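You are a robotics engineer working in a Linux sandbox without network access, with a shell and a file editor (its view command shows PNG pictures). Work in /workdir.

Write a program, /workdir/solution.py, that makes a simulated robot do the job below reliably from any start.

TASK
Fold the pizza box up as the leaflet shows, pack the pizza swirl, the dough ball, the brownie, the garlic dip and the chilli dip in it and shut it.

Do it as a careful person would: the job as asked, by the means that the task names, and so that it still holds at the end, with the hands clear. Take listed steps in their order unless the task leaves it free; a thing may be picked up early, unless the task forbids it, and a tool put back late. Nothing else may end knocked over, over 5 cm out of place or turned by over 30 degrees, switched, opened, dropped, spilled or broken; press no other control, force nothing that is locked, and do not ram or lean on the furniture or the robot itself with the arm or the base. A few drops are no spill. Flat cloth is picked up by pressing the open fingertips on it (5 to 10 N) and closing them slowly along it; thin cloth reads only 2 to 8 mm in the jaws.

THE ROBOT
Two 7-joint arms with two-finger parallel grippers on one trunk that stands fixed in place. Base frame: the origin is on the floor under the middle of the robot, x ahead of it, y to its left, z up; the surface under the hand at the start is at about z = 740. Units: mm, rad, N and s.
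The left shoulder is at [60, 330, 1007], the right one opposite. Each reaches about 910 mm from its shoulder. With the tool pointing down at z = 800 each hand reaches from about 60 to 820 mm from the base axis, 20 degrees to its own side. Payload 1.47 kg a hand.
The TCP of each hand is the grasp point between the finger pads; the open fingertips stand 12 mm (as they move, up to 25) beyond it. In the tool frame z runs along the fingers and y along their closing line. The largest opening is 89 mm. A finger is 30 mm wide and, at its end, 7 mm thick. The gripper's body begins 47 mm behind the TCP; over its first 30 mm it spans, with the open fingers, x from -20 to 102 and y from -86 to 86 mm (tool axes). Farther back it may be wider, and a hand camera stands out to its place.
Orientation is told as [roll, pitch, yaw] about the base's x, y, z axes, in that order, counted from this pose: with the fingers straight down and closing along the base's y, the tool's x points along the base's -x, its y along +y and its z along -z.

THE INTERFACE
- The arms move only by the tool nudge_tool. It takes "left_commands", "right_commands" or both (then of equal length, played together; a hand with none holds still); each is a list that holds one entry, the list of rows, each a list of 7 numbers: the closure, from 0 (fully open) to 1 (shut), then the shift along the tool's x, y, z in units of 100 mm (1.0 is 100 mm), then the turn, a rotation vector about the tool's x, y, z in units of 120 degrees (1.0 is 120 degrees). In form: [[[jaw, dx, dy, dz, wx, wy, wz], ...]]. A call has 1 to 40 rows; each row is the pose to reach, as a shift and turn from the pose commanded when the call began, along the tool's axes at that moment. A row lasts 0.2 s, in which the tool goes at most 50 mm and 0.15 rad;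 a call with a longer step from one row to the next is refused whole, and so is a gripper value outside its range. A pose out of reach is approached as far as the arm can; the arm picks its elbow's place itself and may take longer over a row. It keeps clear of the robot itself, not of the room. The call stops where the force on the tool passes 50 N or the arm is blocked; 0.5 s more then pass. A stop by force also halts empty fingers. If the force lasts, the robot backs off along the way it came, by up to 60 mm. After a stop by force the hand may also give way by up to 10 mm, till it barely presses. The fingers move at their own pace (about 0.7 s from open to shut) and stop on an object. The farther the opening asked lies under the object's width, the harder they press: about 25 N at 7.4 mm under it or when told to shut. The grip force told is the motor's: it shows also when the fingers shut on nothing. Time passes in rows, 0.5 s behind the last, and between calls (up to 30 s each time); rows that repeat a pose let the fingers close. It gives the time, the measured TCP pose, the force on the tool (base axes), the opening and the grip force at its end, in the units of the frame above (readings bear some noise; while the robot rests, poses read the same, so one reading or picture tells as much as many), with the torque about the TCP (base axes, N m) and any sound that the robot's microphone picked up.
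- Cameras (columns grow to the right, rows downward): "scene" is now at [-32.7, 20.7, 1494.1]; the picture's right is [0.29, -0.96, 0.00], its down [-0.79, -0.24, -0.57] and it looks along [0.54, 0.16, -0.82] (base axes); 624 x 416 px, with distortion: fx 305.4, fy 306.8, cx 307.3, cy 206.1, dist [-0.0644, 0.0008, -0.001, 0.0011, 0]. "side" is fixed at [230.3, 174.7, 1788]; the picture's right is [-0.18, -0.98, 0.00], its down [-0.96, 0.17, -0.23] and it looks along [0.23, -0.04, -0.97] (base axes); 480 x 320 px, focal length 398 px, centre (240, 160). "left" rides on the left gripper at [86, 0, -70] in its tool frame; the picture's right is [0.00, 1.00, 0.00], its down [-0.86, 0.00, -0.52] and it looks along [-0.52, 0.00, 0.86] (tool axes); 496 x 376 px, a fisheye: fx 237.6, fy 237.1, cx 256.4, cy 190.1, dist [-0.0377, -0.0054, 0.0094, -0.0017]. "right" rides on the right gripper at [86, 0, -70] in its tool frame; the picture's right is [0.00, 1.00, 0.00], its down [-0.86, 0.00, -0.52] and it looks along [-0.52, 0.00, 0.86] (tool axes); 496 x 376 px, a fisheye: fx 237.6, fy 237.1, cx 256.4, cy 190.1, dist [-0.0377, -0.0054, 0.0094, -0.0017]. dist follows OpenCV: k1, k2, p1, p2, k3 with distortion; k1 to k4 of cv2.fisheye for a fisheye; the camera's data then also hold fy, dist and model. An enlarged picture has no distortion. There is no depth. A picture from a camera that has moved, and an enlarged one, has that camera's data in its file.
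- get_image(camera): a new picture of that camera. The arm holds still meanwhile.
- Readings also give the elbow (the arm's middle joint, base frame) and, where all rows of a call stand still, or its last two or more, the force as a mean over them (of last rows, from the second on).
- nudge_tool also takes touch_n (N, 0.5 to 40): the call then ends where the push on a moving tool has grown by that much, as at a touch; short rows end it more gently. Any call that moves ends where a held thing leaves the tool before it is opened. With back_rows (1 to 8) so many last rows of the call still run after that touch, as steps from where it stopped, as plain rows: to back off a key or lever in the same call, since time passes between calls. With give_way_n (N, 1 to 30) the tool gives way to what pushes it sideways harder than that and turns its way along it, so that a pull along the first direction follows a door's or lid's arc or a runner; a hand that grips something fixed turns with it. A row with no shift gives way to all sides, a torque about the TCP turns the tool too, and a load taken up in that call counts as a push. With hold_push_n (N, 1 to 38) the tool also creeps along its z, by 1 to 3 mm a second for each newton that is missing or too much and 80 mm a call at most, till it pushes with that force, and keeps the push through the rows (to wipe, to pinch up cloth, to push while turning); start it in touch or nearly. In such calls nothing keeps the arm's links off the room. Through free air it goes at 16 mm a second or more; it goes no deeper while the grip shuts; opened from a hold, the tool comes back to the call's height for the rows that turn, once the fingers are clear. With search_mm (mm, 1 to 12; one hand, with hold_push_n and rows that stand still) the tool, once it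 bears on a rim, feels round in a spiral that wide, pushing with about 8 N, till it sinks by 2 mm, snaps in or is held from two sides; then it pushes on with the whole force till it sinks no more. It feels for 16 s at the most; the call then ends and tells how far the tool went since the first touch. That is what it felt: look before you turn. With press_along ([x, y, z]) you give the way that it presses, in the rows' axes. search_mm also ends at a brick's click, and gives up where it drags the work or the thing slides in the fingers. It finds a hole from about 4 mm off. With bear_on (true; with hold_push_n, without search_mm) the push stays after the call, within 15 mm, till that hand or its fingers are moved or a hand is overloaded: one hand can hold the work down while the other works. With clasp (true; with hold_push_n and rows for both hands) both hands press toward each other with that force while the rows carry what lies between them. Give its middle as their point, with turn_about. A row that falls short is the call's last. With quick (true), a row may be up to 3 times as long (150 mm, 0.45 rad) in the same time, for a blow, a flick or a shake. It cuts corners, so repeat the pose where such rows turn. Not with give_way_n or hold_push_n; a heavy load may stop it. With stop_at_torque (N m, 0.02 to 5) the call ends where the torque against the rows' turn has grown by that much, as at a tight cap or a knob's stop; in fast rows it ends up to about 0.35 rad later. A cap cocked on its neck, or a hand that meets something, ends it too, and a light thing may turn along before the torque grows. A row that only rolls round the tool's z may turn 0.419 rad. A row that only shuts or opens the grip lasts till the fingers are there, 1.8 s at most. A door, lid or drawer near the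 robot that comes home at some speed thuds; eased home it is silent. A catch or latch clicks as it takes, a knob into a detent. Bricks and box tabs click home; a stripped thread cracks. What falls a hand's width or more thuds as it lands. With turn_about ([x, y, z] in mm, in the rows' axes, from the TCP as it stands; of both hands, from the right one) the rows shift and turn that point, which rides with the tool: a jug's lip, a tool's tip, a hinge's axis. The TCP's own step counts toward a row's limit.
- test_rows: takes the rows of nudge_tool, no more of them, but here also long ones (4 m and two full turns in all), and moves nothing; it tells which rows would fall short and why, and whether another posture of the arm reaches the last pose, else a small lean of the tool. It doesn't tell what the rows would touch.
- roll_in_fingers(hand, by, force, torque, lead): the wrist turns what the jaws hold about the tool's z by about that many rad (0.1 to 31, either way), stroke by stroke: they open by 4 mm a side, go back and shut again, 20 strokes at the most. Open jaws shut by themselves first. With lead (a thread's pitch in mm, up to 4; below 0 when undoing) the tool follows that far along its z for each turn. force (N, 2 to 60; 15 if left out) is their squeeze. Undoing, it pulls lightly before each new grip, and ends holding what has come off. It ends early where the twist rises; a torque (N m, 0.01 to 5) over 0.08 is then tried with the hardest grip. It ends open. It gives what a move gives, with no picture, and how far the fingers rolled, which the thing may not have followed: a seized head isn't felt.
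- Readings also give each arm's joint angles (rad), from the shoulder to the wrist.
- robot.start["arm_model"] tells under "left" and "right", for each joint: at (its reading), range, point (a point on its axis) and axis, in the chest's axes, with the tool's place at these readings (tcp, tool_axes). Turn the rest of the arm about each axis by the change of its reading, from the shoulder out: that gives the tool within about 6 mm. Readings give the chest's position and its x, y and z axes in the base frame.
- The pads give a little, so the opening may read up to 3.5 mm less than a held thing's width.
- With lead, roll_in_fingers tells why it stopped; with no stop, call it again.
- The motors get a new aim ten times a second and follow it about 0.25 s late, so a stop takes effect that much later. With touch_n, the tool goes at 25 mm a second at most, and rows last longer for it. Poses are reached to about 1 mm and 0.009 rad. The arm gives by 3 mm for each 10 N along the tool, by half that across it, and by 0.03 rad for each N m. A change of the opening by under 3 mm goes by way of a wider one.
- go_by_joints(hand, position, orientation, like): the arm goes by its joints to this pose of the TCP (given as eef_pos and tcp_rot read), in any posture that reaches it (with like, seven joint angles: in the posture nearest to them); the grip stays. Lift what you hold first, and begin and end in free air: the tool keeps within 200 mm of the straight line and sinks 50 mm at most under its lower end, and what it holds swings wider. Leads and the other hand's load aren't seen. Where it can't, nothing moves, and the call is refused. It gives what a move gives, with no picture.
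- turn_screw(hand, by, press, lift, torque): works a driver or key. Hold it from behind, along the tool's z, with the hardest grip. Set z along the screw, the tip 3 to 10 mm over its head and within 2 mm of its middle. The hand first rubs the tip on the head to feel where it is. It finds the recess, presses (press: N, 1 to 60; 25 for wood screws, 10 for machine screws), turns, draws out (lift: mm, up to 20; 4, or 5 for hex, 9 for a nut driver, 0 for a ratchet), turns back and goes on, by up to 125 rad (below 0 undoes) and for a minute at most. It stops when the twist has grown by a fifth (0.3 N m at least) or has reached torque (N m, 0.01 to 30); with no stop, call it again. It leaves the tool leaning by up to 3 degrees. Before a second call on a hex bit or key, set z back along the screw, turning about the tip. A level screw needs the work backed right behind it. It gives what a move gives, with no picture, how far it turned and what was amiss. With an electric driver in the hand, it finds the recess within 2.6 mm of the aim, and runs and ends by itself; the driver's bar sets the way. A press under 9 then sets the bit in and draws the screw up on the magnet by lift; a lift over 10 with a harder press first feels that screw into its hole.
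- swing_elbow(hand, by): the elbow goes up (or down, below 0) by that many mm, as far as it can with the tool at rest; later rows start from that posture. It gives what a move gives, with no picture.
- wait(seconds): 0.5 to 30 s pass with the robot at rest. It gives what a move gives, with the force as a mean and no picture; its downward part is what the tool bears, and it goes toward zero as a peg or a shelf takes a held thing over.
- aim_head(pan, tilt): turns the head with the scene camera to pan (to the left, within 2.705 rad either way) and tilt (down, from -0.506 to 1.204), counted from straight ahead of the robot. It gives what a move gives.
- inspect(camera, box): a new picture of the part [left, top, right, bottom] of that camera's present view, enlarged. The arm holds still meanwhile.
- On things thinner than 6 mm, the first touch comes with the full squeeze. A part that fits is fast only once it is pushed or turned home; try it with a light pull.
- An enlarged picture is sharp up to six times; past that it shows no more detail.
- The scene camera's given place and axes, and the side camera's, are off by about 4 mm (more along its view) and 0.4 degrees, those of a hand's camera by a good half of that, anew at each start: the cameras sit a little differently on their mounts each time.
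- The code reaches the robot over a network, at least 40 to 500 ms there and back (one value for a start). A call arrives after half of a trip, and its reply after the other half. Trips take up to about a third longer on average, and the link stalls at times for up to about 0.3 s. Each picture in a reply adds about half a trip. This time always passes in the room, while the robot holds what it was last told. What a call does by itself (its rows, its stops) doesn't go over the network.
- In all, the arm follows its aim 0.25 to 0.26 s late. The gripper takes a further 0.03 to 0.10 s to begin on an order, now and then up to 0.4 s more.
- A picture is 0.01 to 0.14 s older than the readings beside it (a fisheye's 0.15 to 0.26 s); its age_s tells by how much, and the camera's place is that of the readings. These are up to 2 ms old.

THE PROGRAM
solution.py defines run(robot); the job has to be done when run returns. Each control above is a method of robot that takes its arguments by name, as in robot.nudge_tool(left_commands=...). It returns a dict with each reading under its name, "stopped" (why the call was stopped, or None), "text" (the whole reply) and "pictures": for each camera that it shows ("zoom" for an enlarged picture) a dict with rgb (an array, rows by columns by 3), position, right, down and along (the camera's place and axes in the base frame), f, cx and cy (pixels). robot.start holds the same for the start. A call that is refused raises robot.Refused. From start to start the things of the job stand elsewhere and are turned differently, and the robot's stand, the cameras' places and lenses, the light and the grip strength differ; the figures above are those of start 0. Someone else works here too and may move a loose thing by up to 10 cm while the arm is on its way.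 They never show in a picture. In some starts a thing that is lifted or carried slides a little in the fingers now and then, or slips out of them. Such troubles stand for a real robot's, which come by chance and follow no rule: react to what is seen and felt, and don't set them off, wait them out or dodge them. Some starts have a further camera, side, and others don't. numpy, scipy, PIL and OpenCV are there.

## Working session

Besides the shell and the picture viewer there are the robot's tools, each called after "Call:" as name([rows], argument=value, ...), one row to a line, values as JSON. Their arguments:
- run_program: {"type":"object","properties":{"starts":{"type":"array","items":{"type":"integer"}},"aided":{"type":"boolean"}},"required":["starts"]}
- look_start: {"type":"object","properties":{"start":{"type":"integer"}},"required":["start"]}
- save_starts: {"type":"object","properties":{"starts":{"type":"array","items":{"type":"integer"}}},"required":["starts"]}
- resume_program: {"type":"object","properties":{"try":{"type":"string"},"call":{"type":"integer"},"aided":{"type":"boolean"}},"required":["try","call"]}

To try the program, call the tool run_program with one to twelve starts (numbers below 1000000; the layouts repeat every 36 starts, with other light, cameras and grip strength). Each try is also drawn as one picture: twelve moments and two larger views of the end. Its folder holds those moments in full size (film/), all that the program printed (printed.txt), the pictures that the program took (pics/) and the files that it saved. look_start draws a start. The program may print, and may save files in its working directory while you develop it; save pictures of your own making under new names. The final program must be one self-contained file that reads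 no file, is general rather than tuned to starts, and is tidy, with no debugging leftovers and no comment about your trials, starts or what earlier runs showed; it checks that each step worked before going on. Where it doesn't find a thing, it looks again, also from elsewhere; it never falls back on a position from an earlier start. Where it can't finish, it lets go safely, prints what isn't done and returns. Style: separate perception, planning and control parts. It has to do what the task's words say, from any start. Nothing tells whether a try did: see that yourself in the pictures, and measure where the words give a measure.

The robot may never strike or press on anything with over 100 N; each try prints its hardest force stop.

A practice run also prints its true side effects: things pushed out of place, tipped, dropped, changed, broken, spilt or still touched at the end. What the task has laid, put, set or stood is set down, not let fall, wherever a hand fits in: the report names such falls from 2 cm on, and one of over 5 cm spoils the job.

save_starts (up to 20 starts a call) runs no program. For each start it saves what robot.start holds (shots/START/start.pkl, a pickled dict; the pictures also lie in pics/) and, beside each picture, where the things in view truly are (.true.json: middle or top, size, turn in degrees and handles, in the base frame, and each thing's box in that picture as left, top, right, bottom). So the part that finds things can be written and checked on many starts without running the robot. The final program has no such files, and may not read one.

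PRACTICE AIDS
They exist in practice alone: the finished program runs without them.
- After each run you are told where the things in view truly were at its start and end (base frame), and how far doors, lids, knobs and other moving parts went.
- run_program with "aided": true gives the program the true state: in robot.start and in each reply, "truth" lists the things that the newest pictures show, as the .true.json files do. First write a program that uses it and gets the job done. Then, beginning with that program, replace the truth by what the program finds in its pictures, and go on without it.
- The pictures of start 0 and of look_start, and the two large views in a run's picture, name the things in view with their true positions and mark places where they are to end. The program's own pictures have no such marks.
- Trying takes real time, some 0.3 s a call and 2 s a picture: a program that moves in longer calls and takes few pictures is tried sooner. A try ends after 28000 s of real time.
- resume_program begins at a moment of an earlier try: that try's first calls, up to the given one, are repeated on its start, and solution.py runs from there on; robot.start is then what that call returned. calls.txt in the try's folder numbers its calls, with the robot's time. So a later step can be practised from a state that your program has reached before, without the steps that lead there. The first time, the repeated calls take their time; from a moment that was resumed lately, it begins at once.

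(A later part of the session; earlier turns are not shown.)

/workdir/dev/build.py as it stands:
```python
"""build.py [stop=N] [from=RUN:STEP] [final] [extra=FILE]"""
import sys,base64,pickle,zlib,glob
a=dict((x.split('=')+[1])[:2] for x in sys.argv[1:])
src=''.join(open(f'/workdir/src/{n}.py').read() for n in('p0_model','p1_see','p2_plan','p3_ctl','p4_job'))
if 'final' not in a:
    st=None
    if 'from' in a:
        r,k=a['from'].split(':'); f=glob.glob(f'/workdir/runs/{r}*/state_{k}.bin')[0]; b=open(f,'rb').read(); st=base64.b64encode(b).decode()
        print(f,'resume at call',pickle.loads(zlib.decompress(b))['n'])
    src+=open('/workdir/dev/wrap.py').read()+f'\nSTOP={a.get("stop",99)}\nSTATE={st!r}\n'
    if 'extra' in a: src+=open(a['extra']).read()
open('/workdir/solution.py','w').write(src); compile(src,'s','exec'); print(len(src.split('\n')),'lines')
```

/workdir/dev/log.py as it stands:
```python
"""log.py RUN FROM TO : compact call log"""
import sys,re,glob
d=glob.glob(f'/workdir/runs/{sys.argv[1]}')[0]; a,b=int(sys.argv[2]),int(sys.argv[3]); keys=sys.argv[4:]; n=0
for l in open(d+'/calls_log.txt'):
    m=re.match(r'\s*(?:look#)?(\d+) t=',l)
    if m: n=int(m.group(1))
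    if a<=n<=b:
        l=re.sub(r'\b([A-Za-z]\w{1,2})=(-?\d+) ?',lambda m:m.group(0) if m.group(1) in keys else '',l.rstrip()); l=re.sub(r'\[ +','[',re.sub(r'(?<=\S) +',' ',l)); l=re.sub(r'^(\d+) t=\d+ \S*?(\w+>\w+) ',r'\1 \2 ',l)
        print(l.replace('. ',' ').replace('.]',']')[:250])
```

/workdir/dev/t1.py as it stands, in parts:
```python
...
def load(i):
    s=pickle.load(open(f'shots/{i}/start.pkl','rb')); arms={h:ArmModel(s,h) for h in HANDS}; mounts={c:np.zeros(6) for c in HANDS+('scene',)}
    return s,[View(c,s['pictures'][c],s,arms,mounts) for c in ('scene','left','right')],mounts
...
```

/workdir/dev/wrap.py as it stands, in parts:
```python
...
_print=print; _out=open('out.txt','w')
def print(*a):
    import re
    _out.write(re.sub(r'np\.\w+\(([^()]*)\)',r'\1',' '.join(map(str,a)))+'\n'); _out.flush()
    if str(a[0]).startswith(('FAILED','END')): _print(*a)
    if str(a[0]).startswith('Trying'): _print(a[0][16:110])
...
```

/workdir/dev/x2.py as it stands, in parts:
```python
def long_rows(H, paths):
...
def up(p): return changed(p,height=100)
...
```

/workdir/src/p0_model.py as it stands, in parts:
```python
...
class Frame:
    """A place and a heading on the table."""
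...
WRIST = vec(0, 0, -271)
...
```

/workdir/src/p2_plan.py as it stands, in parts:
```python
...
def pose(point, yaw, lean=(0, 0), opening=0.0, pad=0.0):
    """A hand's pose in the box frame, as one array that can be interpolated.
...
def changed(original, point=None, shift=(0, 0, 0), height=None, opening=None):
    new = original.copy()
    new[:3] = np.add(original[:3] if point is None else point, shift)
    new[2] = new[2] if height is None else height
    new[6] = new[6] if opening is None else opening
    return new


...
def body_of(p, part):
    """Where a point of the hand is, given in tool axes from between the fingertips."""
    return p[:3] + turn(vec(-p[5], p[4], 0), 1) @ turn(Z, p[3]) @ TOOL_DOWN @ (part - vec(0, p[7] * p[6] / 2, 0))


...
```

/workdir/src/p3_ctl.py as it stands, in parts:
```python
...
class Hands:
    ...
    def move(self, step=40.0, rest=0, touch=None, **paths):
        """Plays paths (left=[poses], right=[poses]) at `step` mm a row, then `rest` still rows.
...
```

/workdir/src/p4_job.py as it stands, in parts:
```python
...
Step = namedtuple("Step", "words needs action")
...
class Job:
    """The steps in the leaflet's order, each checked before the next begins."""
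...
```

View /workdir/runs/062_start18/film.png

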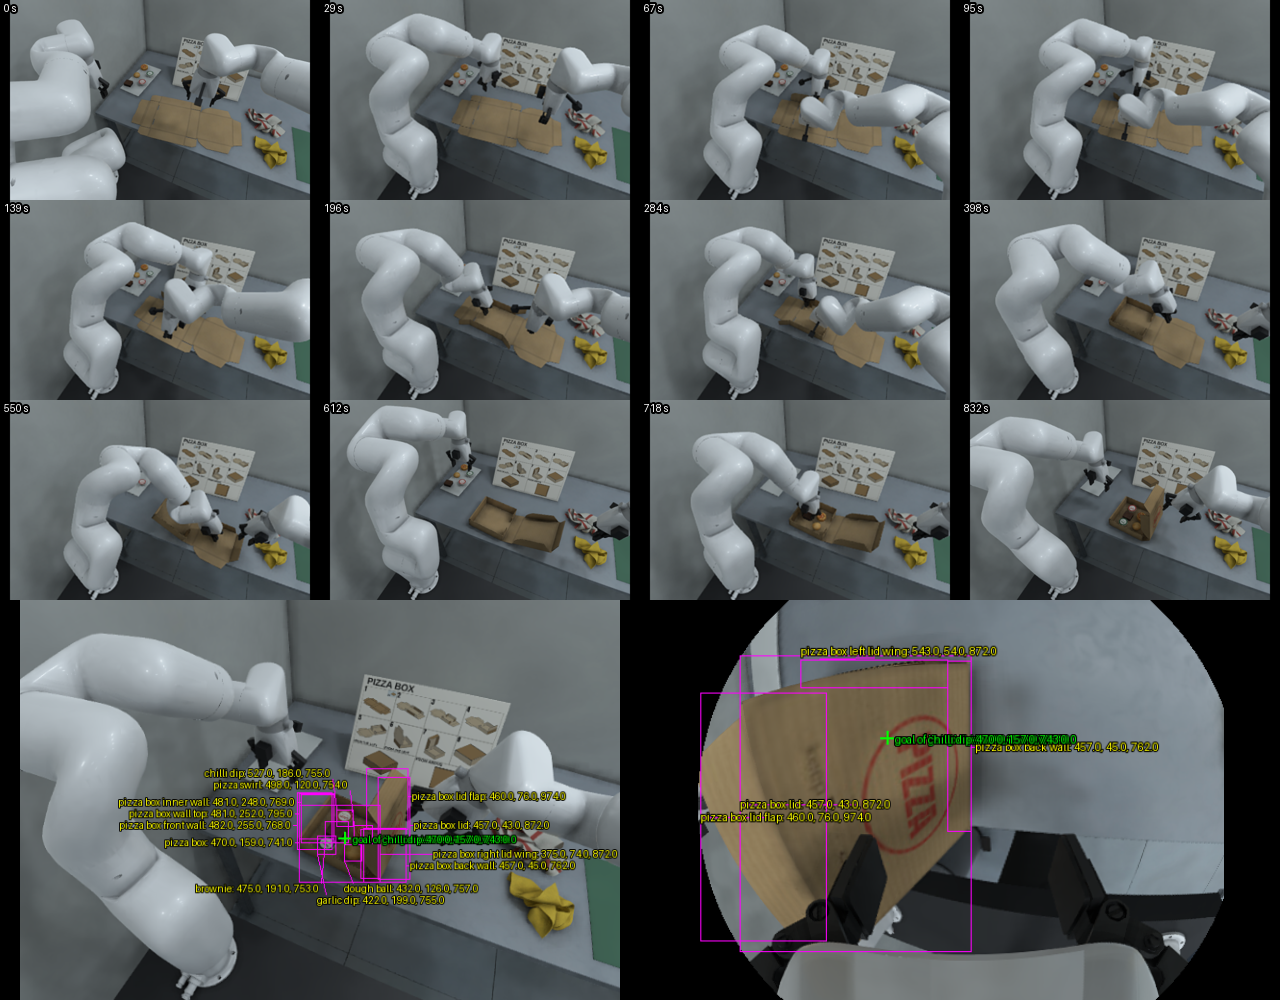

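```bash
cd /workdir; n=$(grep "^== 13" runs/062_start5/out.txt | sed 's/.*call \([0-9]*\).*/\1/'); python dev/log.py 062_start5 $((n+1)) $((n+28)) Nw | cut -c1-330; grep "place\|^==" runs/062_start5/out.txt | head -24; for s in 18 31 9; do echo "### $s"; awk '/^== 14/,/^== 19/' runs/062_start$s/out.txt | grep -v "look#" | sed 's/  */ /g' | cut -c1-170; done
```

```text
426 release>travel | L(still) n0 [2.3 -244.1 3.3] y-180 l[-1 31] w0.0 F[0.2 5.2 35 ] e177,202,1248 | R n6 [0.6 -430.9 192 ] y-180 l[-0 -10] w0.3 F[0.1 -0.4 -0.2] e-102,-254,1242 
427 release>let_go | L n7 [3.2 -243.9 12.1] y-180 l[-0 30] w0.0 F[-0.3 0.1 -0.2] e173,205,1248 
428 make_room>release | L n27 [1.3 -178.3 126 ] y-180 l[0 30] w0.0 F[0.2 -0.4 -0.5] e105,286,1296 
429 make_room>travel | R n3 [0.1 -429.8 189.1] y-180 l[0 -10] w0.3 F[-0.3 0.2 -0.8] e-103,-254,1244 
430 hover>travel | L n9 [-0.4 95.9 91.8] y-180 l[0 0] w35.6 F[0.2 -0.7 0.9] e63,331,1306 
  look#433 t=714 [387.9 110.3 -9.6] moved [-0.2 1 0.1] err [-1.1 0.3 0.4] tilt 0 
434 make_room>pull | L n5 [1.1 91.1 21.3] y-180 l[0 -0] w35.6 F[0.6 0.1 0 ] e120,306,1300 
435 make_room>pull | L n6 [0.5 93.4 21.7] y-180 l[-0 0] w9.8 F[0.6 0.1 0.2] e116,307,1300 
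436 make_room>pull | L n7 [33.4 103.5 21.8] y-179 l[-0 0] w9.8 F[0 0.3 -0.1] e139,298,1292 
437 make_room>pull | L n9 [33 104.3 99.8] y-179 l[-0 0] w35.6 F[-1.1 0.3 -0.6] e83,320,1304 
  look#440 t=723 [423.8 114.3 -8.1] moved [-1.2 -0.7 -0.1] err [-1.2 0.3 -0.1] tilt 0 
441 hold>travel | R n4 [0.8 -429.3 187.9] y-180 l[0 -10] w0.3 F[0.2 -0.2 -0.3] e-49,-272,1279 
442 hover>travel | L n9 [-2.5 -180 125 ] y-180 l[0 30] w0.0 F[0.7 -0 0.7] e121,278,1290 
  look#445 t=728 [424 113.8 -8.2] moved [0.2 -0.5 -0.1] err [-1 -0.2 -0.2] tilt 0 
446 lift>hold | L n16 [1.9 -243.8 15.5] y-180 l[-0 30] w0.0 F[-0.7 0.7 1 ] e187,207,1245 
447 hold_down>touch_down | L n1 [-0.7 -245.6 11 ] y-180 l[-0 30] w0.0 F[-0.2 0.8 0.2] e192,204,1241 
448 hold_down>touch_down | L n8 [0.1 -245.8 5.4] y-180 l[-0 30] w0.0 F[-0.9 0.1 1.2] e194,201,1238 
      ! stopped in row 6 (left hand): the force on the tool changed by as much as was asked; the commanded pose now lies on the row's line, as far along as the tool got
449 hold>hold_down | L n7 [-0.8 -245.5 4 ] y-180 l[-2 31] w0.0 F[6.6 -1.3 14.6] e195,207,1239 
450 hold>hold_down | L n6 [-0.7 -245.5 3.3] y-180 l[-2 32] w0.0 F[4.2 0 36.6] e199,204,1238 
451 lift>travel | L(still) n0 [-0.7 -245.5 3.3] y-180 l[-2 32] w0.0 F[4 -1.2 36.4] e198,204,1241 | R n16 [-120.3 -258.4 90.9] y-270 l[-6 0] w39.7 F[0.6 1 -0.4] e-164,-219,1170 
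  look#453 t=743 [424 113.8 -8.2] moved [0 0 0] err [-0 7.8 -0.2] tilt 23 
== 0 find the blank (call 0, t=0, real 0)
== 1 fold up the far side (call 17, t=17, real 60)
   place -28 [345. 110.   0.] 20
== 2 fold up the near side (call 95, t=130, real 309)
   place -26 [375. 115.  12.] 8
== 3 fold in the near back ear (call 161, t=222, real 521)
== 4 fold in the far back ear (call 181, t=264, real 612)
== 5 fold in the far front ear (call 190, t=289, real 669)
== 6 fold in the near front ear (call 210, t=327, real 746)
   place -14 [390. 110. -12.] 12
== 7 fold up the front wall (call 263, t=410, real 932)
== 8 lock the front wall over the ears (call 282, t=444, real 1004)
== 9 get the lid's edge off the table (call 335, t=542, real 1234)
== 10 fold up the back wall (call 358, t=581, real 1303)
== 11 fold up the far wing (call 382, t=625, real 1402)
== 12 fold up the flap (call 415, t=682, real 1504)
== 13 fold up the near wing (call 425, t=698, real 1537)
   place -22 [425. 115.  -8.] 17
### 18
== 14 pack the pizza swirl (call 323, t=587, real 1289)
 !! 324 perform>raise_elbows right hand out of reach, approached as far as the arm can: row 1
 pick pizza swirl Sighting(point=array([798. , 500. , 762.6]), yaw=0, score=0.8425293) Grasp(yaw=-167.03204269509754, tilt=16, width=53) 10.2
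 grip 52.8 10.6 [ 0.8 0.1 -0.6]
 down [ 33.3 -34.3 11.5] [0.1 0.2 1.6]
 in box (array([ 32., -33., 16.]), 0.77)
== 15 pack the dough ball (call 358, t=644, real 1399)
 pick dough ball Sighting(point=array([707., 511., 766.]), yaw=0, score=0.9162001) Grasp(yaw=-164.37451217089378, tilt=0, width=46) 10.1
 grip 45.6 5.2 [-0.4 -1. 0. ]
 down [-31.7 -36.4 8.4] [-0.2 -0. 0.5]
 in box (array([-32., -36., 19.]), 0.69)
== 16 pack the brownie (call 381, t=676, real 1460)
 pick brownie Sighting(point=array([608. , 523. , 761.5]), yaw=93, score=0.81797314) Grasp(yaw=-267.0, tilt=-12, width=42) 31.0
Trying again to pack the brownie: the fingers came down on the brownie
 pick brownie Sighting(point=array([586. , 505. , 761.5]), yaw=93, score=0.78691095) Grasp(yaw=-177.0, tilt=0, width=48) 10.3
 grip 47.8 10.4 [ 0.1 -0.3 -0.1]
 down [ 0.5 31.7 7.9] [-0.9 -0.9 1. ]
 in box (array([ 1., 33., 15.]), 0.87)
== 17 pack the garlic dip (call 413, t=722, real 1530)
 pick garlic dip Sighting(point=array([744., 427., 774.]), yaw=0, score=0.8638411) Grasp(yaw=-171.934426498938, tilt=0, width=47) 10.1
 grip 46.4 8.2 [-0.2 -0. 0.3]
 down [-51.6 32.1 8. ] [-0.8 -0.1 -0.5]
 in box (array([-52., 32., 27.]), 0.84)
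== 18 pack the chilli dip (call 436, t=754, real 1590)
 pick chilli dip Sighting(point=array([648., 438., 774.]), yaw=0, score=0.89827234) Grasp(yaw=-169.59825433175658, tilt=0, width=47) 10.3
 grip 46.5 7.5 [ 0.2 -0.1 0.9]
 down [53.4 31.9 8. ] [-0.1 0.1 -0.3]
 in box (array([54., 32., 27.]), 0.89)
== 19 shut the lid (call 459, t=783, real 1650)
### 31
== 14 pack the pizza swirl (call 451, t=950, real 1856)
 !! 452 perform>raise_elbows right hand out of reach, approached as far as the arm can: row 1
 pick pizza swirl Sighting(point=array([424. , 526. , 762.6]), yaw=0, score=0.8306857) Grasp(yaw=-151.71144820762112, tilt=0, width=53) 10.2
 grip 52.9 7.7 [-0.6 0.7 0.1]
 down [ 34.3 -36.1 6. ] [-0.6 0.2 -0.5]
 in box (array([ 33., -37., 16.]), 0.77)
== 15 pack the dough ball (call 482, t=1009, real 1965)
 pick dough ball Sighting(point=array([520., 536., 766.]), yaw=0, score=0.9128571) Grasp(yaw=-155.88629558321608, tilt=0, width=46) 10.5
 grip 42.0 0.0 [0.4 1. 0.1]
 grip 37.3 0.2 [-0.6 0.2 -0.8]
Trying again to pack the dough ball: the dough ball is not between the fingers
 pick dough ball Sighting(point=array([547., 549., 766.]), yaw=0, score=0.88948834) Grasp(yaw=-145.7967189377017, tilt=0, width=46) 10.4
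 grip 44.7 4.5 [ 0.1 -0.3 -0.4]
 grip 44.7 25.0 [-0.1 -0. -1.2]
 down [-33.4 -37.5 7.9] [-0.2 -0.4 0.3]
 in box (array([-35., -36., 19.]), 0.72)
== 16 pack the brownie (call 518, t=1071, real 2067)
 pick brownie Sighting(point=array([609. , 543. , 761.5]), yaw=105, score=0.783719) Grasp(yaw=-164.99999999999994, tilt=0, width=48) 10.3
 grip 48.3 10.7 [0.1 0.2 0.3]
 down [ 0.7 31.7 9.3] [-0.1 0.4 0. ]
 in box (array([-1., 33., 15.]), 0.84)
== 17 pack the garlic dip (call 541, t=1110, real 2134)
 pick garlic dip Sighting(point=array([463., 609., 774.]), yaw=0, score=0.87019676) Grasp(yaw=-145.31445848986115, tilt=0, width=47) 10.4
 grip 46.6 4.6 [ 1. -0. 1.1]
 grip 46.6 26.6 [ 1. 0.2 -0.3]
 down [-53.3 32.9 6.6] [-0. 0.7 1. ]
 in box (array([-53., 33., 27.]), 0.88)
== 18 pack the chilli dip (call 565, t=1153, real 2196)
 pick chilli dip Sighting(point=array([559., 617., 774.]), yaw=0, score=0.8978764) Grasp(yaw=-150.10325548759064, tilt=4, width=47) 10.2
 grip 46.5 7.0 [-0.1 -0.2 -0.4]
 down [53.2 31.7 7.7] [ 0.5 -0.2 0.3]
 in box (array([52., 31., 27.]), 0.88)
== 19 shut the lid (call 588, t=1191, real 2255)
### 9
== 14 pack the pizza swirl (call 307, t=622, real 1330)
 !! 308 perform>raise_elbows right hand out of reach, approached as far as the arm can: row 1
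 pick pizza swirl Sighting(point=array([363. , 421. , 762.6]), yaw=0, score=0.8393255) Grasp(yaw=-163.28340917873345, tilt=0, width=53) 10.4
 grip 52.8 8.3 [ 0.2 0.4 -1.3]
 down [ 32.8 -35.8 6.3] [-0.5 0.5 -0.3]
 in box (array([ 32., -37., 16.]), 0.72)
== 15 pack the dough ball (call 338, t=677, real 1437)
 !! 339 perform>raise_elbows right hand out of reach, approached as far as the arm can: row 1
 pick dough ball Sighting(point=array([457., 398., 766.]), yaw=0, score=0.92323387) Grasp(yaw=-170.28043316350292, tilt=0, width=46) 10.0
 grip 45.2 5.0 [-0.2 0.7 -0.3]
 grip 45.2 26.0 [-1.1 0.3 -0.7]
 down [-32.3 -36.6 6.8] [-0.3 -0.2 0.9]
 in box (array([-33., -36., 19.]), 0.68)
== 16 pack the brownie (call 363, t=714, real 1497)
 !! 364 perform>raise_elbows right hand out of reach, approached as far as the arm can: row 1
 pick brownie Sighting(point=array([543. , 374. , 761.5]), yaw=84, score=0.787951) Grasp(yaw=-186.00000000000003, tilt=0, width=48) 10.2
 grip 48.0 9.5 [ 0.3 -0.9 0.6]
 down [ 0.5 32.1 7.7] [-0.4 0.3 0.3]
 in box (array([ 3., 34., 15.]), 0.87)
== 17 pack the garlic dip (call 387, t=750, real 1554)
 pick garlic dip Sighting(point=array([428., 486., 774.]), yaw=0, score=0.89132714) Grasp(yaw=-227.02727866917132, tilt=-12, width=47) 10.2
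 grip 46.5 6.7 [ 0.8 -0.9 -0.3]
 down [-51.6 31.8 9.5] [-0.1 0.1 0.2]
 in box (array([-51., 32., 27.]), 0.87)
== 18 pack the chilli dip (call 410, t=785, real 1620)
 pick chilli dip Sighting(point=array([521., 461., 774.]), yaw=0, score=0.9017383) Grasp(yaw=-164.13671321385252, tilt=0, width=47) 9.9
 grip 46.2 6.9 [0.6 0.3 0. ]
 down [51.4 32.1 8.4] [0.5 0.6 0.2]
 in box (array([51., 32., 27.]), 0.86)
== 19 shut the lid (call 433, t=820, real 1689)
```

```bash
cd /workdir; python dev/log.py 062_start5 454 472 Nw | sed 's/L(still) n0 \(\[[^]]*\]\)[^|]*|/|/' | cut -c1-300; grep "!!" runs/062_start*/out.txt | cut -c1-200 | head -30; grep -n "swing\|raise_elbows" -A2 runs/062_start9/calls_log.txt | cut -c1-250 | head -20
```

```text
454 lift_edge>travel | | R n5 [-119.9 -259.8 13.2] y-270 l[-6 0] w39.7 F[-0.7 1 -0.2] e-20,-266,1288 
455 lift>lift_edge | | R n6 [-118.3 -261 2.7] y-270 l[-6 -0] w40.5 F[-2 -0.1 6.5] e1,-263,1293 
456 lift_edge>push | | R n12 [-109.7 -260.3 2.5] y-270 l[-5 0] w42.7 F[-13.3 -4.4 13.4] e11,-261,1293 
457 lift_edge>push | | R n6 [-108.9 -260.2 10.5] y-270 l[-6 -0] w42.5 F[-13.3 3.4 -1.1] e-5,-262,1289 Nw=10
458 lift_edge>push | | R n6 [-107 -260.2 17.8] y-270 l[-6 -0] w42.5 F[-12.1 0.3 -1.5] e-16,-264,1286 Nw=20
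459 lift_edge>push | | R n6 [-101.5 -260.3 27.9] y-270 l[-6 0] w42.5 F[-13.5 -0.2 3.8] e-24,-265,1286 Nw=34
460 lift_edge>push | | R n6 [-94.9 -260.3 35.8] y-270 l[-6 -0] w42.5 F[-12.7 -1.6 6.8] e-29,-264,1283 Nw=47
461 lift>lift_edge | | R n5 [-122.3 -259.8 21.9] y-270 l[-7 -0] w40.1 F[0.2 -0.3 0.5] e-42,-270,1281 Nw=21
462 fold>bend_over | | R n2 [-121.8 -261.1 14.1] y-271 l[-17 -0] w40.1 F[0.2 -0.2 0.1] e-2,-300,1299 Nw=21
      ! right hand out of reach, approached as far as the arm can: row 2 (row 2: the arm would meet the robot's body; short by 3.0 mm and 0.052 rad)
463 fold>bend_over | | R n21 [-121.8 -260.9 14.1] y-270 l[-17 -0] w40.1 F[0.6 -0.6 0.2] e-2,-300,1299 Nw=21
      ! right hand out of reach, approached as far as the arm can: row 1 (row 1: the arm would meet the robot's body; short by 6.0 mm and 0.035 rad)
464 back_out>back_out | | R n12 [-130.8 -259.7 109.8] y-270 l[-17 -0] w52.0 F[-0.1 0.7 -1 ] e-85,-393,1259 Nw=21
465 release>travel | | R n17 [0.1 -428.9 190 ] y-180 l[-0 -10] w0.2 F[-0.7 -0.4 -0.1] e-49,-475,1242 Nw=21
466 release>let_go | L n7 [-2.2 -248.6 12 ] y-180 l[-0 30] w0.0 F[0.6 0.6 0.4] e192,204,1240 Nw=21
467 back_out>release | L n27 [0.4 -176.1 124.8] y-180 l[-0 30] w0.0 F[-0.7 -0.4 -0.3] e125,275,1292 Nw=21
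  look#470 t=776 [423.9 113.9 -8.2] moved [-0.1 0.1 -0 ] err [-1.1 -0.1 -0.2] tilt 0 Nw=21
471 perform>raise_elbows Nw=21
      ! right hand out of reach, approached as far as the arm can: row 1
472 hold>travel | R n3 [0.3 -429.8 190.3] y-180 l[0 -10] w0.2 F[0.6 0.5 0.4] e-61,-359,1278 Nw=21
runs/062_start12/out.txt:   !! 1 perform>raise_elbows left hand out of reach, approached as far as the arm can: row 1
runs/062_start18/out.txt:   !! 1 perform>raise_elbows left hand out of reach, approached as far as the arm can: row 1
runs/062_start18/out.txt:   !! 324 perform>raise_elbows right hand out of reach, approached as far as the arm can: row 1
runs/062_start2/out.txt:   !! 1 perform>raise_elbows left hand out of reach, approached as far as the arm can: row 1
runs/062_start2/out.txt:   !! 298 perform>lock_front the left wrist leant on something, up to 21 N
runs/062_start2/out.txt:   !! 302 back_out>back_out the left wrist leant on something, up to 44 N
runs/062_start31/out.txt:   !! 452 perform>raise_elbows right hand out of reach, approached as far as the arm can: row 1
runs/062_start5/out.txt:   !! 1 perform>raise_elbows left hand out of reach, approached as far as the arm can: row 1
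runs/062_start5/out.txt:   !! 338 p>lift>hold>hover>raise_elbows right hand out of reach, approached as far as the arm can: row 1
runs/062_start5/out.txt:   !! 383 perform>raise_elbows right hand out of reach, approached as far as the arm can: row 1
runs/062_start5/out.txt:   !! 462 perform>fold>bend_over right hand out of reach, approached as far as the arm can: row 2 (row 2: the arm would meet the robot's body; short by 3.0 mm and 0.052 rad)
runs/062_start5/out.txt:   !! 463 perform>fold>bend_over right hand out of reach, approached as far as the arm can: row 1 (row 1: the arm would meet the robot's body; short by 6.0 mm and 0.035 rad)
runs/062_start5/out.txt:   !! 471 perform>raise_elbows right hand out of reach, approached as far as the arm can: row 1
runs/062_start5/out.txt:   !! 486 perform>fold>bend_over right hand out of reach, approached as far as the arm can: row 2 (row 2: the arm would meet the robot's body; short by 7.0 mm and 0.0 rad)
runs/062_start5/out.txt:   !! 487 perform>back_out>raise_elbows right hand out of reach, approached as far as the arm can: row 1
runs/062_start5/out.txt:   !! 495 perform>raise_elbows right hand out of reach, approached as far as the arm can: row 1
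runs/062_start5/out.txt:   !! 498 d>lift>hold>hover>raise_elbows right hand out of reach, approached as far as the arm can: row 1
runs/062_start5/out.txt:   !! 511 perform>fold>bend_over right hand out of reach, approached as far as the arm can: row 2 (row 2: the arm would meet the robot's body; short by 6.0 mm and 0.0 rad)
runs/062_start5/out.txt:   !! 512 perform>back_out>raise_elbows right hand out of reach, approached as far as the arm can: row 1
runs/062_start5/out.txt:   !! 520 perform>raise_elbows right hand out of reach, approached as far as the arm can: row 1
runs/062_start5/out.txt:   !! 523 d>lift>hold>hover>raise_elbows right hand out of reach, approached as far as the arm can: row 1
runs/062_start5/out.txt:   !! 535 perform>fold>bend_over right hand out of reach, approached as far as the arm can: row 2 (row 2: the arm would meet the robot's body; short by 5.0 mm and 0.0 rad)
runs/062_start5/out.txt:   !! 536 perform>back_out>raise_elbows right hand out of reach, approached as far as the arm can: row 1
runs/062_start5/out.txt:   !! 544 perform>raise_elbows right hand out of reach, approached as far as the arm can: row 1
runs/062_start5/out.txt:   !! 558 perform>fold>bend_over right hand out of reach, approached as far as the arm can: row 3 (row 3: the arm would meet the robot's body; short by 5.0 mm and 0.0 rad)
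runs/062_start5/out.txt:   !! 559 perform>fold>bend_over right hand out of reach, approached as far as the arm can: row 1 (row 1: the arm would meet the robot's body; short by 5.0 mm and 0.0 rad)
runs/062_start9/out.txt:   !! 308 perform>raise_elbows right hand out of reach, approached as far as the arm can: row 1
runs/062_start9/out.txt:   !! 339 perform>raise_elbows right hand out of reach, approached as far as the arm can: row 1
runs/062_start9/out.txt:   !! 364 perform>raise_elbows right hand out of reach, approached as far as the arm can: row 1
282:308 t=625 perform>raise_elbows | L(still) n0 [  -0.2 -243.6    3.4] y-180 l[-1. 31.] w0.0 F[ 4.3  0.4 34.1] e234,232,1227 Fs=89 Ns=89 Ffe=90 Nfe=90 Fbe=92 Nbe=89 f1=90 f2=86 f3=94 k1=22 k2=1 k3=53 Fw=96 Nw=97
283-      ! right hand out of reach, approached as far as the arm can: row 1
284-309 t=629 perform>pack>release>travel | L(still) n0 [  -0.3 -243.6    3.4] y-180 l[-1. 31.] w0.0 F[ 4.4  1.1 35.9] e234,232,1227 | R n17 [  -1.8 -429.8  189.4] y-180 l[ -0. -10.] w0.0 F[ 0.6 -0.6 -0.1] e-48,-417,1268 Fs=89 Ns=89 Ffe=90 Nfe=90 Fbe
--
309:339 t=680 perform>raise_elbows Fs=89 Ns=89 Ffe=90 Nfe=90 Fbe=92 Nbe=89 f1=90 f2=85 f3=94 k1=22 k2=3 k3=53 Fw=96 Nw=97
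310-      ! right hand out of reach, approached as far as the arm can: row 1
311-340 t=684 perform>pack>spot_food>travel | L n10 [-56.9 276.8  98.2] y-159 l[-0. -0.] w66.0 F[ 0.7 -0.9  0.2] e91,335,1303 Fs=89 Ns=89 Ffe=90 Nfe=90 Fbe=92 Nbe=89 f1=90 f2=85 f3=94 k1=22 k2=3 k3=53 Fw=96 Nw=97
--
332:364 t=718 perform>raise_elbows Fs=89 Ns=89 Ffe=90 Nfe=90 Fbe=92 Nbe=89 f1=90 f2=85 f3=94 k1=22 k2=3 k3=53 Fw=96 Nw=97
333-      ! right hand out of reach, approached as far as the arm can: row 1
334-365 t=721 perform>pack>spot_food>travel | L n10 [ 39.7 267.4 101.8] y-169 l[ 0. -0.] w68.4 F[-0.3  0.5  0. ] e168,339,1285 Fs=89 Ns=89 Ffe=90 Nfe=90 Fbe=92 Nbe=89 f1=90 f2=85 f3=94 k1=22 k2=3 k3=53 Fw=96 Nw=97
```

```bash
cd /workdir; cat dev/x2.py; cat dev/t6.py; ls runs | tail -22 | tr '\n' ' '
```

```text
def long_rows(H, paths):
    frame=H.eyes.frame; last={h:H.aimed(h,p[0][7]) for h,p in paths.items()}; rows=[]; idx=[]
    for i in range(max(map(len,paths.values()))):
        goal={h:p[min(i,len(p)-1)] for h,p in paths.items()}
        n=int(np.ceil(max(max(abs(goal[h][3]-last[h][3])/80,.1) for h in paths)))
        for k in range(1,n+1):
            rows.append({h:pose_to_tool(frame,last[h]+(goal[h]-last[h])*k/n) for h in paths}); idx.append(i)
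        last=goal
    cmd={}
    for hand in paths:
        tcp,rot,_=H.aim[hand]
        cmd[f"{hand}_commands"]=[[[float(np.clip(1-o/FULL_OPENING,0,1)),*((p-tcp)@rot/100).tolist(),*(Rotation.from_matrix(rot.T@r).as_rotvec()/np.radians(120)).tolist()] for p,r,o in (row[hand] for row in rows)]]
    return cmd,idx
def up(p): return changed(p,height=100)
def ear(h,s,e,extra=0):
    d,i,o=ear_path(h,s,e); P=[d[0],d[1],i[3],i[12],i[21],i[-1]]
    for p in P: p[4]+=extra
    return P
def seqs():
    def cr(c,dy=0): return [changed(p,shift=dy*Y) for p in (up(c.beside(8,9,6)),c.beside(8,9,6),c.beside(9,5),c.behind(90),c.behind(c.over))]
    def two(p): return [up(p),p]
    catch,roll=front_roll_path()
    S={'far':dict(left=cr(FAR_SIDE),right=two(RIGHT_HOLDS_FLOOR)),
       'near':dict(right=cr(NEAR_SIDE),left=two(LEFT_HOLDS_FLOOR)),
       'near60':dict(right=cr(NEAR_SIDE,-60),left=two(changed(LEFT_HOLDS_FLOOR,shift=-60*Y))),
       'nbe':dict(right=ear('right',-1,-1),left=two(changed(LEFT_HOLDS_FLOOR,shift=-60*Y))),
       'nfe':dict(left=ear('left',-1,1),right=two(RIGHT_HOLDS_TRAY)),
       'nfe15':dict(left=ear('left',-1,1,15),right=two(RIGHT_HOLDS_TRAY)),
       'roll':dict(left=[up(INNER_WALL.beside(8,9,6)),INNER_WALL.beside(8,9,6),catch[0],catch[-1],roll[3],roll[-1]],right=two(RIGHT_HOLDS_TRAY)),
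       'seatA':dict(left=two(pose((50,93.3,18),-180,(0,0),8)),right=[pose((-45,-30,100),-90,(-10,-22)),pose((-45,93,56),-90,(-10,-22))]),
       'seatB':dict(left=two(pose((50,93.3,20),-180,(15,0),8)),right=[pose((-55,-30,100),-90,(-10,-22)),pose((-55,93,56),-90,(-10,-22))]),
       'seatC':dict(left=two(pose((55,93.3,20),-180,(20,0),8)),right=[pose((-50,-30,100),0,(-5,-25)),pose((-50,93,56),0,(-5,-25))]),
       'fwing':dict(right=cr(FAR_WING),left=two(LEFT_HOLDS_LID)),
       'nwing':dict(right=cr(NEAR_WING),left=two(LEFT_HOLDS_LID)),
       }
    return S
def experiment(job):
    H=job.hands
    job.eyes.frame=Frame(420,150,0); H.move(left=[pose((0,200,200),-180)],right=[pose((0,-280,200),-135)])
    R={}
    for name,paths in seqs().items():
        for x in (300,340,380,420,480,540):
            for y in (110,190,270):
                job.eyes.frame=Frame(x,y,0); cmd,idx=long_rows(H,paths)
                try: t=job.robot.test_rows(**cmd)['text']
                except job.robot.Refused as e: t='REFUSED '+str(e)
                R[name,x,y]=(t,idx)
    pickle.dump(R,open('map.pkl','wb'))
Job.steps=lambda self:[('exp',lambda:experiment(self))]
import pickle,time,sys
exec(''.join(open(f'src/{n}.py').read() for n in ('p0_model','p1_see','p2_plan','p3_ctl','p4_job')))
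np.set_printoptions(precision=0,suppress=True,linewidth=200)
rooms=pickle.load(open('dev/rooms.pkl','rb')); s=pickle.load(open('shots/2/start.pkl','rb'))
class R: start=s
job=Job(R); arms=job.arms; steps=job.steps()
for i in map(int,sys.argv[1:] or range(36)):
    d,f=rooms[i]; room=Room.__new__(Room); room.__dict__=d; out=f'{i} e{room.edge:.0f} w{room.wall:.0f} {vec(*f)}'; t0=time.time(); now=Frame(*f)
    for k,st in enumerate(steps):
        if not st.needs or k>14: continue
        m=lambda fr:leeway(room,arms,st.needs,fr.origin[None],fr.yaw)[0]
        if m(now)>-7: continue
        g=choose_place(room,arms,[x.needs for x in steps[k:15] if x.needs],now)
        if m(now)>m(g)-6: out+=f' |{k} stay {m(now):.0f}'; continue
        out+=f' |{k} {vec(g.x,g.y,g.yaw)} {m(g):.0f}'; now=g
    print(out.replace('. ',' ').replace('.]',']'),flush=True)
051_start32 051_start34 051_start6 052_start21 053_start21 054_start21 055_start21 056_start21 057_start21 058_start21 059_start21 060_start31 061_start12 061_start18 061_start2 061_start31 062_start12 062_start18 062_start2 062_start31 062_start5 062_start9 
```

```bash
cd /workdir; python - <<'E'
s=open('dev/x2.py').read()
head=s[:s.index('def up(p)')]
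open('dev/x3.py','w').write(head+'''
FAM={'right':[(-270,(-20,0)),(-278,(-20,3)),(-258,(-20,-4)),(-270,(-10,0)),(-90,(-20,0)),(0,(-18,0)),(0,(-15,-10)),(0,(-10,-8)),(-90,(-10,-18))],'left':[(-180,(8,8)),(-180,(0,18)),(-180,(0,30)),(-90,(0,0))]}
def experiment(job):
    H=job.hands; job.eyes.frame=Frame(0,0,0); R={}
    for hand,fams in FAM.items():
        H.move(left=[pose((400,250 if hand=='left' else 420,200),-180)],right=[pose((400,-450 if hand=='left' else -200,200),-180)])
        for yaw,lean in fams:
            o=''
            for y in ((-240,-180,-120,-60,0,60,140,220) if hand=='right' else (-120,-40,40,120,200,280,360,440)):
                xs=list(range(330,70,-10)); P=[]
                for x in xs:
                    p=pose((0,0,10),yaw,lean); w=body_of(p,WRIST); P.append(changed(p,(x-w[0],y-w[1],10)))
                cmd,idx=long_rows(H,{hand:P})
                try: t=job.robot.test_rows(**cmd)['text']
                except job.robot.Refused as e: t='REFUSED '+str(e)
                m=re.search(r'row (\\d+)',t)
                o+=' %d:%s%s'%(y,xs[idx[int(m.group(1))-1]] if m else '-','b' if 'body' in t else '?' if m else '')
                R[hand,yaw,lean,y]=t
            _print(hand[0],yaw,lean,o)
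    pickle.dump(R,open('map.pkl','wb'))
Job.steps=lambda self:[Step('exp',None,lambda:experiment(self))]
''')
E
python dev/build.py extra=dev/x3.py
```

```text
1810 lines
```

Call:
run_program(starts=[5], aided=true)

```text
start 5: the program ran to its end; ended at 19 s after 108 calls; force stops 0; side effects: none; picture: runs/063_start5/film.png
truly, at the start (base frame, mm): pizza box middle [372.0, 111.0, 741.0], turned -160.0 degrees; pizza swirl middle [406.0, 377.0, 761.0], turned 97.0 degrees; pizza box inside top [373.0, 109.0, 743.0], turned -160.0 degrees; dough ball middle [500.0, 388.0, 764.0], turned 137.0 degrees; brownie middle [595.0, 398.0, 760.0], turned 105.0 degrees; garlic dip middle [444.0, 460.0, 762.0], turned -83.0 degrees; chilli dip middle [539.0, 471.0, 762.0], turned -63.0 degrees; pizza box inner wall middle [311.0, 283.0, 741.0], turned to -0.0 degrees (shut 90.0, open 0.0); pizza box wall top middle [321.0, 255.0, 741.0], turned to -0.0 degrees (shut 90.0, open 0.0); pizza box front wall middle [331.0, 227.0, 741.0], turned to -0.0 degrees (shut 90.0, open 0.0); pizza box back wall middle [414.0, -5.0, 741.0], turned to -0.0 degrees (shut 90.0, open 0.0); pizza box right front ear middle [220.0, 187.0, 741.0], turned to -0.0 degrees (shut 90.0, open 0.0); pizza box right side middle [261.0, 71.0, 741.0], turned to 0.0 degrees (shut 90.0, open 0.0); pizza box left side middle [483.0, 151.0, 741.0], turned to 0.0 degrees (shut 90.0, open 0.0); pizza box right back ear middle [302.0, -44.0, 741.0], turned to 0.0 degrees (shut 90.0, open 0.0); pizza box left back ear middle [524.0, 35.0, 741.0], turned to 0.0 degrees (shut 90.0, open 0.0)
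truly, at the end (base frame, mm): pizza box middle [372.0, 111.0, 741.0], turned -160.0 degrees; pizza swirl middle [406.0, 377.0, 761.0], turned 97.0 degrees; pizza box inside top [373.0, 109.0, 743.0], turned -160.0 degrees; dough ball middle [500.0, 388.0, 764.0], turned 137.0 degrees; brownie middle [595.0, 398.0, 760.0], turned 105.0 degrees; garlic dip middle [444.0, 460.0, 762.0], turned -83.0 degrees; chilli dip middle [539.0, 471.0, 762.0], turned -63.0 degrees; yellow cloth middle [318.0, -404.0, 760.0]; pizza box left front ear middle [442.0, 266.0, 741.0], turned to -0.0 degrees (shut 90.0, open 0.0); pizza box front wall middle [331.0, 227.0, 741.0], turned to -0.0 degrees (shut 90.0, open 0.0); pizza box wall top middle [321.0, 255.0, 741.0], turned to -0.0 degrees (shut 90.0, open 0.0); red-striped towel middle [489.0, -370.0, 759.0]; pizza box inner wall middle [311.0, 283.0, 741.0], turned to -0.0 degrees (shut 90.0, open 0.0); pizza box left side middle [483.0, 151.0, 741.0], turned to 0.0 degrees (shut 90.0, open 0.0); pizza box right front ear middle [220.0, 187.0, 741.0], turned to -0.0 degrees (shut 90.0, open 0.0); white serving board middle [496.0, 427.0, 745.0], turned -83.0 degrees
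truly, parts that move: pizza box inner wall turns from 90 (shut) to 0 (open) degrees: -0 at the start, -0 to -0 on the way, -0 at the end; pizza box wall top turns from 90 (shut) to 0 (open) degrees: -0 at the start, -0 to -0 on the way, -0 at the end; pizza box front wall turns from 90 (shut) to 0 (open) degrees: -0 at the start, -0 to -0 on the way, -0 at the end; pizza box back wall turns from 90 (shut) to 0 (open) degrees: -0 at the start, -0 to -0 on the way, -0 at the end; pizza box right front ear turns from 90 (shut) to 0 (open) degrees: -0 at the start, -0 to -0 on the way, -0 at the end; pizza box right side turns from 90 (shut) to 0 (open) degrees: 0 at the start, 0 to 0 on the way, 0 at the end; pizza box left side turns from 90 (shut) to 0 (open) degrees: 0 at the start, 0 to 0 on the way, 0 at the end; pizza box right back ear turns from 90 (shut) to 0 (open) degrees: 0 at the start, 0 to 0 on the way, 0 at the end
r -270 (-20, 0)  -240:190? -180:200? -120:150? -60:130? 0:- 60:- 140:- 220:110?
r -278 (-20, 3)  -240:200? -180:200? -120:160? -60:130? 0:- 60:- 140:- 220:110?
r -258 (-20, -4)  -240:160b -180:160b -120:150? -60:120? 0:- 60:- 140:- 220:110?
r -270 (-10, 0)  -240:210b -180:170? -120:- -60:- 0:- 60:- 140:- 220:110?
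r -90 (-20, 0)  -240:180? -180:150b -120:- -60:- 0:- 60:- 140:- 220:110?
r 0 (-18, 0)  -240:200b -180:140? -120:- -60:- 0:- 60:- 140:- 220:110?
r 0 (-15, -10)  -240:150b -180:120b -120:- -60:- 0:- 60:- 140:- 220:110?
r 0 (-10, -8)  -240:200? -180:140b -120:- -60:- 0:- 60:- 140:- 220:100?
r -90 (-10, -18)  -240:130b -180:- -120:- -60:- 0:- 60:- 140:90b 220:130b
l -180 (8, 8)  -120:- -40:- 40:- 120:- 200:170b 280:220? 360:230b 440:190b
l -180 (0, 18)  -120:- -40:- 40:- 120:- 200:150? 280:220? 360:230b 440:190b
l -180 (0, 30)  -120:90b -40:- 40:- 120:- 200:- 280:210? 360:220? 440:190b
l -90 (0, 0)  -120:- -40:- 40:- 120:- 200:180? 280:220? 360:220? 440:190?
END t=16
```

```bash
cd /workdir; python - <<'E'
import pickle
R=pickle.load(open('runs/063_start5/map.pkl','rb'))
for k in [('right',-270,(-20,0),-120),('right',-278,(-20,3),-120),('right',-278,(-20,3),-180),('right',-270,(-20,0),-60),('left',-180,(8,8),280)]: print(k,R[k][:520],'\n')
s=pickle.load(open('shots/5/start.pkl','rb'))
import numpy as np
np.set_printoptions(precision=2,suppress=True)
m=s['arm_model']['right']
for k in m: print(k,np.array(m[k]).tolist())
E
grep "^46[123] " runs/062_start5/calls_log.txt | head -1 >/dev/null; python - <<'E'
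import pickle,numpy as np
L=pickle.load(open('/workdir/runs/062_start5/looks.pkl','rb'))
for l in L:
    if 450<l['n']<500: print(l['n'],l['reading']['right_joint angles'],l['reading']['right_elbow'])
E
```

```text
('right', -270, (-20, 0), -120) right hand would fall short: row 20, 21, 22, 23, 24, 25, 26, 27 (row 20: joint 1 at its end (1 is at the shoulder); short by 9.0 mm and 0.0 rad; another posture of the arm reaches the last pose) 

('right', -278, (-20, 3), -120) right hand would fall short: row 19, 20, 21, 22, 23, 24, 25, 26, 27 (row 19: joint 1 at its end (1 is at the shoulder); short by 4.0 mm and 0.0 rad; another posture of the arm reaches the last pose) 

('right', -278, (-20, 3), -180) right hand would fall short: row 15, 16, 17, 18, 19, 20, 21, 22, 23, 24, 25, 26, 27 (row 15: joint 1, 4 at its end (1 is at the shoulder); short by 9.0 mm and 0.0 rad; no clear posture reaches the last pose from here; it does with the tool turned by [-0.14, 0.209, -0.07] rad about the base axes) 

('right', -270, (-20, 0), -60) right hand would fall short: row 22, 23, 24, 25, 26, 27 (row 22: joint 1 at its end (1 is at the shoulder); short by 6.0 mm and 0.0 rad; another posture of the arm reaches the last pose) 

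('left', -180, (8, 8), 280) left hand would fall short: row 12, 13, 14, 15, 16, 17, 18, 19, 20, 21, 22, 23, 24, 25, 26 (row 12: joint 4 at its end (1 is at the shoulder); short by 11.0 mm and 0.0 rad; no clear posture reaches the last pose from here) 

at [0.81263, 0.14224, 0.09407, 1.60692, -0.01344, 1.39312, -2.2335]
range [[-3.05433, 3.05433], [-2.02458, 2.05949], [-3.05433, 3.05433], [-0.05236, 3.15905], [-3.05433, 3.05433], [-1.65806, 3.10669], [-3.05433, 3.05433]]
point [[60.0, -330.0, 0.0], [60.0, -330.0, 0.0], [88.6, -299.8, 290.0], [120.6, -258.9, 282.6], [337.2, 17.0, 298.4], [337.2, 17.0, 298.4], [383.9, 77.0, 201.4]]
axis [[0.0, 0.0, 1.0], [-0.7261, 0.6876, 0.0], [0.0975, 0.1029, 0.9899], [-0.7869, 0.617, 0.0133], [0.6055, 0.776, -0.1768], [-0.7884, 0.6152, 0.0], [0.0, 0.0, -1.0]]
slides [False, False, False, False, False, False, False]
tcp [383.9, 77.0, 51.6]
tool_axes [[-1.0, -0.0001, 0.0], [-0.0001, 1.0, 0.0], [0.0, 0.0, -1.0]]
453 [-0.258, -1.054, 1.152, 2.787, 0.976, 1.122, 1.813] [-164.5, -219.6, 1170.6]
470 [0.731, -0.784, -0.693, 2.615, -0.34, 1.141, 0.463] [-49.3, -475.9, 1242.7]
476 [0.15, -0.604, -0.201, 2.623, 0.07, 1.093, 0.093] [-61.6, -359.3, 1278.9]
484 [0.15, -0.604, -0.201, 2.623, 0.07, 1.093, 0.093] [-61.6, -359.3, 1278.9]
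494 [0.763, -0.803, -0.723, 2.613, -0.361, 1.152, 0.489] [-49.1, -483.1, 1239.9]
```

```bash
cd /workdir; python dev/log.py 062_start2 178 204 f1 f2 f3 Ffe Nfe | sed 's/ e[-0-9,]*//g; s/| R(still).*F\[[^]]*\]//' | cut -c1-170; python dev/log.py 062_start5 296 306 f1 f2 f3 | sed 's/ e[-0-9,]*//g; s/| R(still).*F\[[^]]*\]//' | cut -c1-170;  grep "look#2[0-9][0-9]" runs/062_start2/out.txt | cut -c1-100
```

```text
178 perform>lock_front | R n3 [-51.7 91.8 55.5] y-90 l[-11 -19] w0.0 F[-9.1 -12.2 29.8] Ffe=90 Nfe=90 f1=89 f2=90 f3=74
179 perform>lock_front | R n21 [-20.9 -60 130 ] y-90 l[-10 -18] w0.0 F[-0.3 -0.3 -0.1] Ffe=90 Nfe=90 f1=89 f2=88 f3=76
180 perform>lock_front | L n8 [47.7 94 89.8] y-180 l[15 0] w40.4 F[-0.5 0.6 -0.5] Ffe=89 Nfe=89 f1=86 f2=74 f3=61 
181 perform>lock_front | L n3 [0.7 190.3 130.9] y-180 l[0 0] w60.2 F[-0.2 0 -0.4] Ffe=89 Nfe=87 f1=50 f2=54 f3=44
  look#184 t=345 [469.8 143.5 4.3] moved [-7.7 22.2 2.6]rr [-0.2 -0.5 0.3] tilt 0 Ffe=89 Nfe=87 f1=50 f2=54 f3=44
185 hold>travel | L n9 [133.6 -39.8 93.6] y-180 l[-0 0] w0.0 F[0.6 0.5 -0.7] Ffe=89 Nfe=87 f1=50 f2=54 f3=44
186 hover>travel | R n16 [-10.1 -30.5 89.1] y0 l[-15 -10] w0.0 F[-0.2 -0.7 0.6] Ffe=89 Nfe=87 f1=50 f2=54 f3=44
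  look#189 t=352 [470 143.4 4.2] moved [0.2 -0.1 -0 ]rr [0 -0.6 0.2] tilt 0 Ffe=89 Nfe=87 f1=50 f2=54 f3=44
190 lock_front>hold | R n3 [-9.7 -31.2 28.4] y0 l[-15 -10] w0.0 F[0.9 0.1 0.4] Ffe=89 Nfe=87 f1=50 f2=54 f3=44
191 hold_down>touch_down | R n1 [-9.4 -31.1 11.7] y0 l[-15 -10] w0.0 F[-0.2 0.9 -0.7] Ffe=89 Nfe=87 f1=50 f2=54 f3=44
192 hold_down>touch_down | R n8 [-9.4 -31 7.7] y0 l[-15 -10] w0.0 F[0 -0.7 0.6] Ffe=89 Nfe=87 f1=50 f2=54 f3=44
      ! stopped in row 5 (right hand): the force on the tool changed by as much as was asked; the commanded pose now lies on the row's line, as far along as the tool got
193 hold>hold_down | R n7 [-10 -31.3 7 ] y0 l[-16 -11] w0.0 F[1.7 0.6 17.6] Ffe=89 Nfe=87 f1=50 f2=54 f3=44
194 hold>hold_down | R n6 [-10 -31.4 6.9] y-0 l[-16 -11] w0.0 F[0.7 -3.2 34.5] Ffe=89 Nfe=87 f1=50 f2=54 f3=44
195 lock_front>travel | L n9 [47.6 199.9 85.9] y-180 l[-0 28] w46.4 F[-0.1 -0.4 -0.4]  Ffe=89 Nfe=87 f1=50 f2=54 f3=44
196 perform>lock_front | L n18 [48.6 106.1 72.8] y-180 l[-0 55] w46.5 F[0.8 2.4 1.7]  Ffe=89 Nfe=87 f1=63 f2=54 f3=44
197 perform>lock_front | L n28 [49.7 90.8 29.1] y-180 l[-1 1] w37.1 F[-5 2.7 20.7]  Ffe=92 Nfe=87 f1=91 f2=93 f3=66
198 perform>lock_front | L n6 [49.4 90.9 31.6] y-180 l[14 1] w35.6 F[-9.3 2.3 25.4]  Ffe=92 Nfe=87 f1=91 f2=93 f3=66
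199 release>let_go | R n7 [-10.7 -32.5 15.1] y0 l[-15 -10] w0.0 F[0.3 -0.4 0.4] Ffe=92 Nfe=87 f1=91 f2=93 f3=66
200 lock_front>release | R n2 [-10.3 -32.5 93.5] y0 l[-15 -10] w0.0 F[-0.6 0.7 -0.2] Ffe=92 Nfe=92 f1=91 f2=93 f3=67
201 lock_front>travel | R n16 [-51.5 90 64.6] y-90 l[-10 -18] w0.0 F[0.4 -0.2 -0.1] Ffe=92 Nfe=92 f1=90 f2=92 f3=67
202 perform>lock_front | R n4 [-51.4 90.3 59.2] y-90 l[-10 -18] w0.0 F[0.7 -0.3 0.4] Ffe=92 Nfe=92 f1=90 f2=92 f3=67
203 perform>lock_front | R n3 [-50.9 89.9 56.6] y-90 l[-10 -18] w0.0 F[0.6 -0.3 0.9] Ffe=92 Nfe=92 f1=90 f2=92 f3=67
204 perform>lock_front | R n4 [-51.1 89.9 55.7] y-90 l[-10 -18] w0.0 F[-0.1 -1.4 5.4] Ffe=92 Nfe=92 f1=90 f2=92 f3=67
296 perform>lock_front | R n3 [-52.1 89.6 56.1] y-90 l[-10 -19] w0.0 F[-2.4 -6.4 16.3] f1=89 f2=75 f3=96
297 perform>lock_front | R n3 [-52 90.4 56.3] y-90 l[-10 -19] w0.0 F[-3 -8.7 19.5] f1=89 f2=75 f3=96
298 perform>lock_front | R n3 [-51.7 91.4 56 ] y-90 l[-10 -19] w0.0 F[-4 -11.5 24.6] f1=89 f2=75 f3=96
299 perform>lock_front | R n3 [-51.7 91.6 55.9] y-90 l[-10 -19] w0.0 F[-4.9 -11.8 26.9] f1=89 f2=74 f3=97
300 perform>lock_front | R n3 [-51.6 92.3 56 ] y-90 l[-10 -20] w0.0 F[-5.4 -13.7 32.7] f1=89 f2=74 f3=97
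301 perform>lock_front | R n21 [-18.6 -61.2 130.3] y-90 l[-10 -18] w0.0 F[-0.1 0.1 -0.9] f1=90 f2=71 f3=109
302 perform>lock_front | L n8 [47.3 95.6 88.1] y-180 l[15 -0] w39.8 F[-0.4 -0.6 0.5] f1=90 f2=72 f3=107
303 perform>lock_front | L n3 [1 188.1 129 ] y-180 l[0 0] w59.6 F[0.4 0.7 -0.3] f1=90 f2=72 f3=107
  look#306 t=489 [388.4 110.8 -9.5] moved [1.1 0.6 -0.3]rr [-0.6 -0.2 0.5] tilt 0 f1=90 f2=72 f3=107
  look#216 t=408 [472.6 149.9   6.3] moved [2.6 6.5 2.1] err [ 0.6 -1.1  0.3] tilt 0 Fs=90 Ns=90 Ffe
  look#221 t=416 [472.7 150.    6.2] moved [ 0.1  0.  -0.1] err [ 0.7 -1.   0.2] tilt 0 Fs=90 Ns=90 
  look#248 t=475 [475.1 156.3   8.1] moved [2.4 6.4 1.9] err [ 0.1 -0.7  0.1] tilt 0 Fs=90 Ns=90 Ffe
  look#253 t=483 [475.1 156.3   8. ] moved [ 0.1 -0.  -0. ] err [ 0.1 -0.7  0. ] tilt 0 Fs=90 Ns=90 
  look#286 t=538 [471.  214.6  12.5] moved [-4.1 58.3  4.4] err [ 0.  -0.4 -0.5] tilt 0 Fs=90 Ns=90 
  look#291 t=546 [470.7 214.4  12.5] moved [-0.3 -0.2  0. ] err [-0.3 -0.6 -0.5] tilt 0 Fs=90 Ns=90 
```

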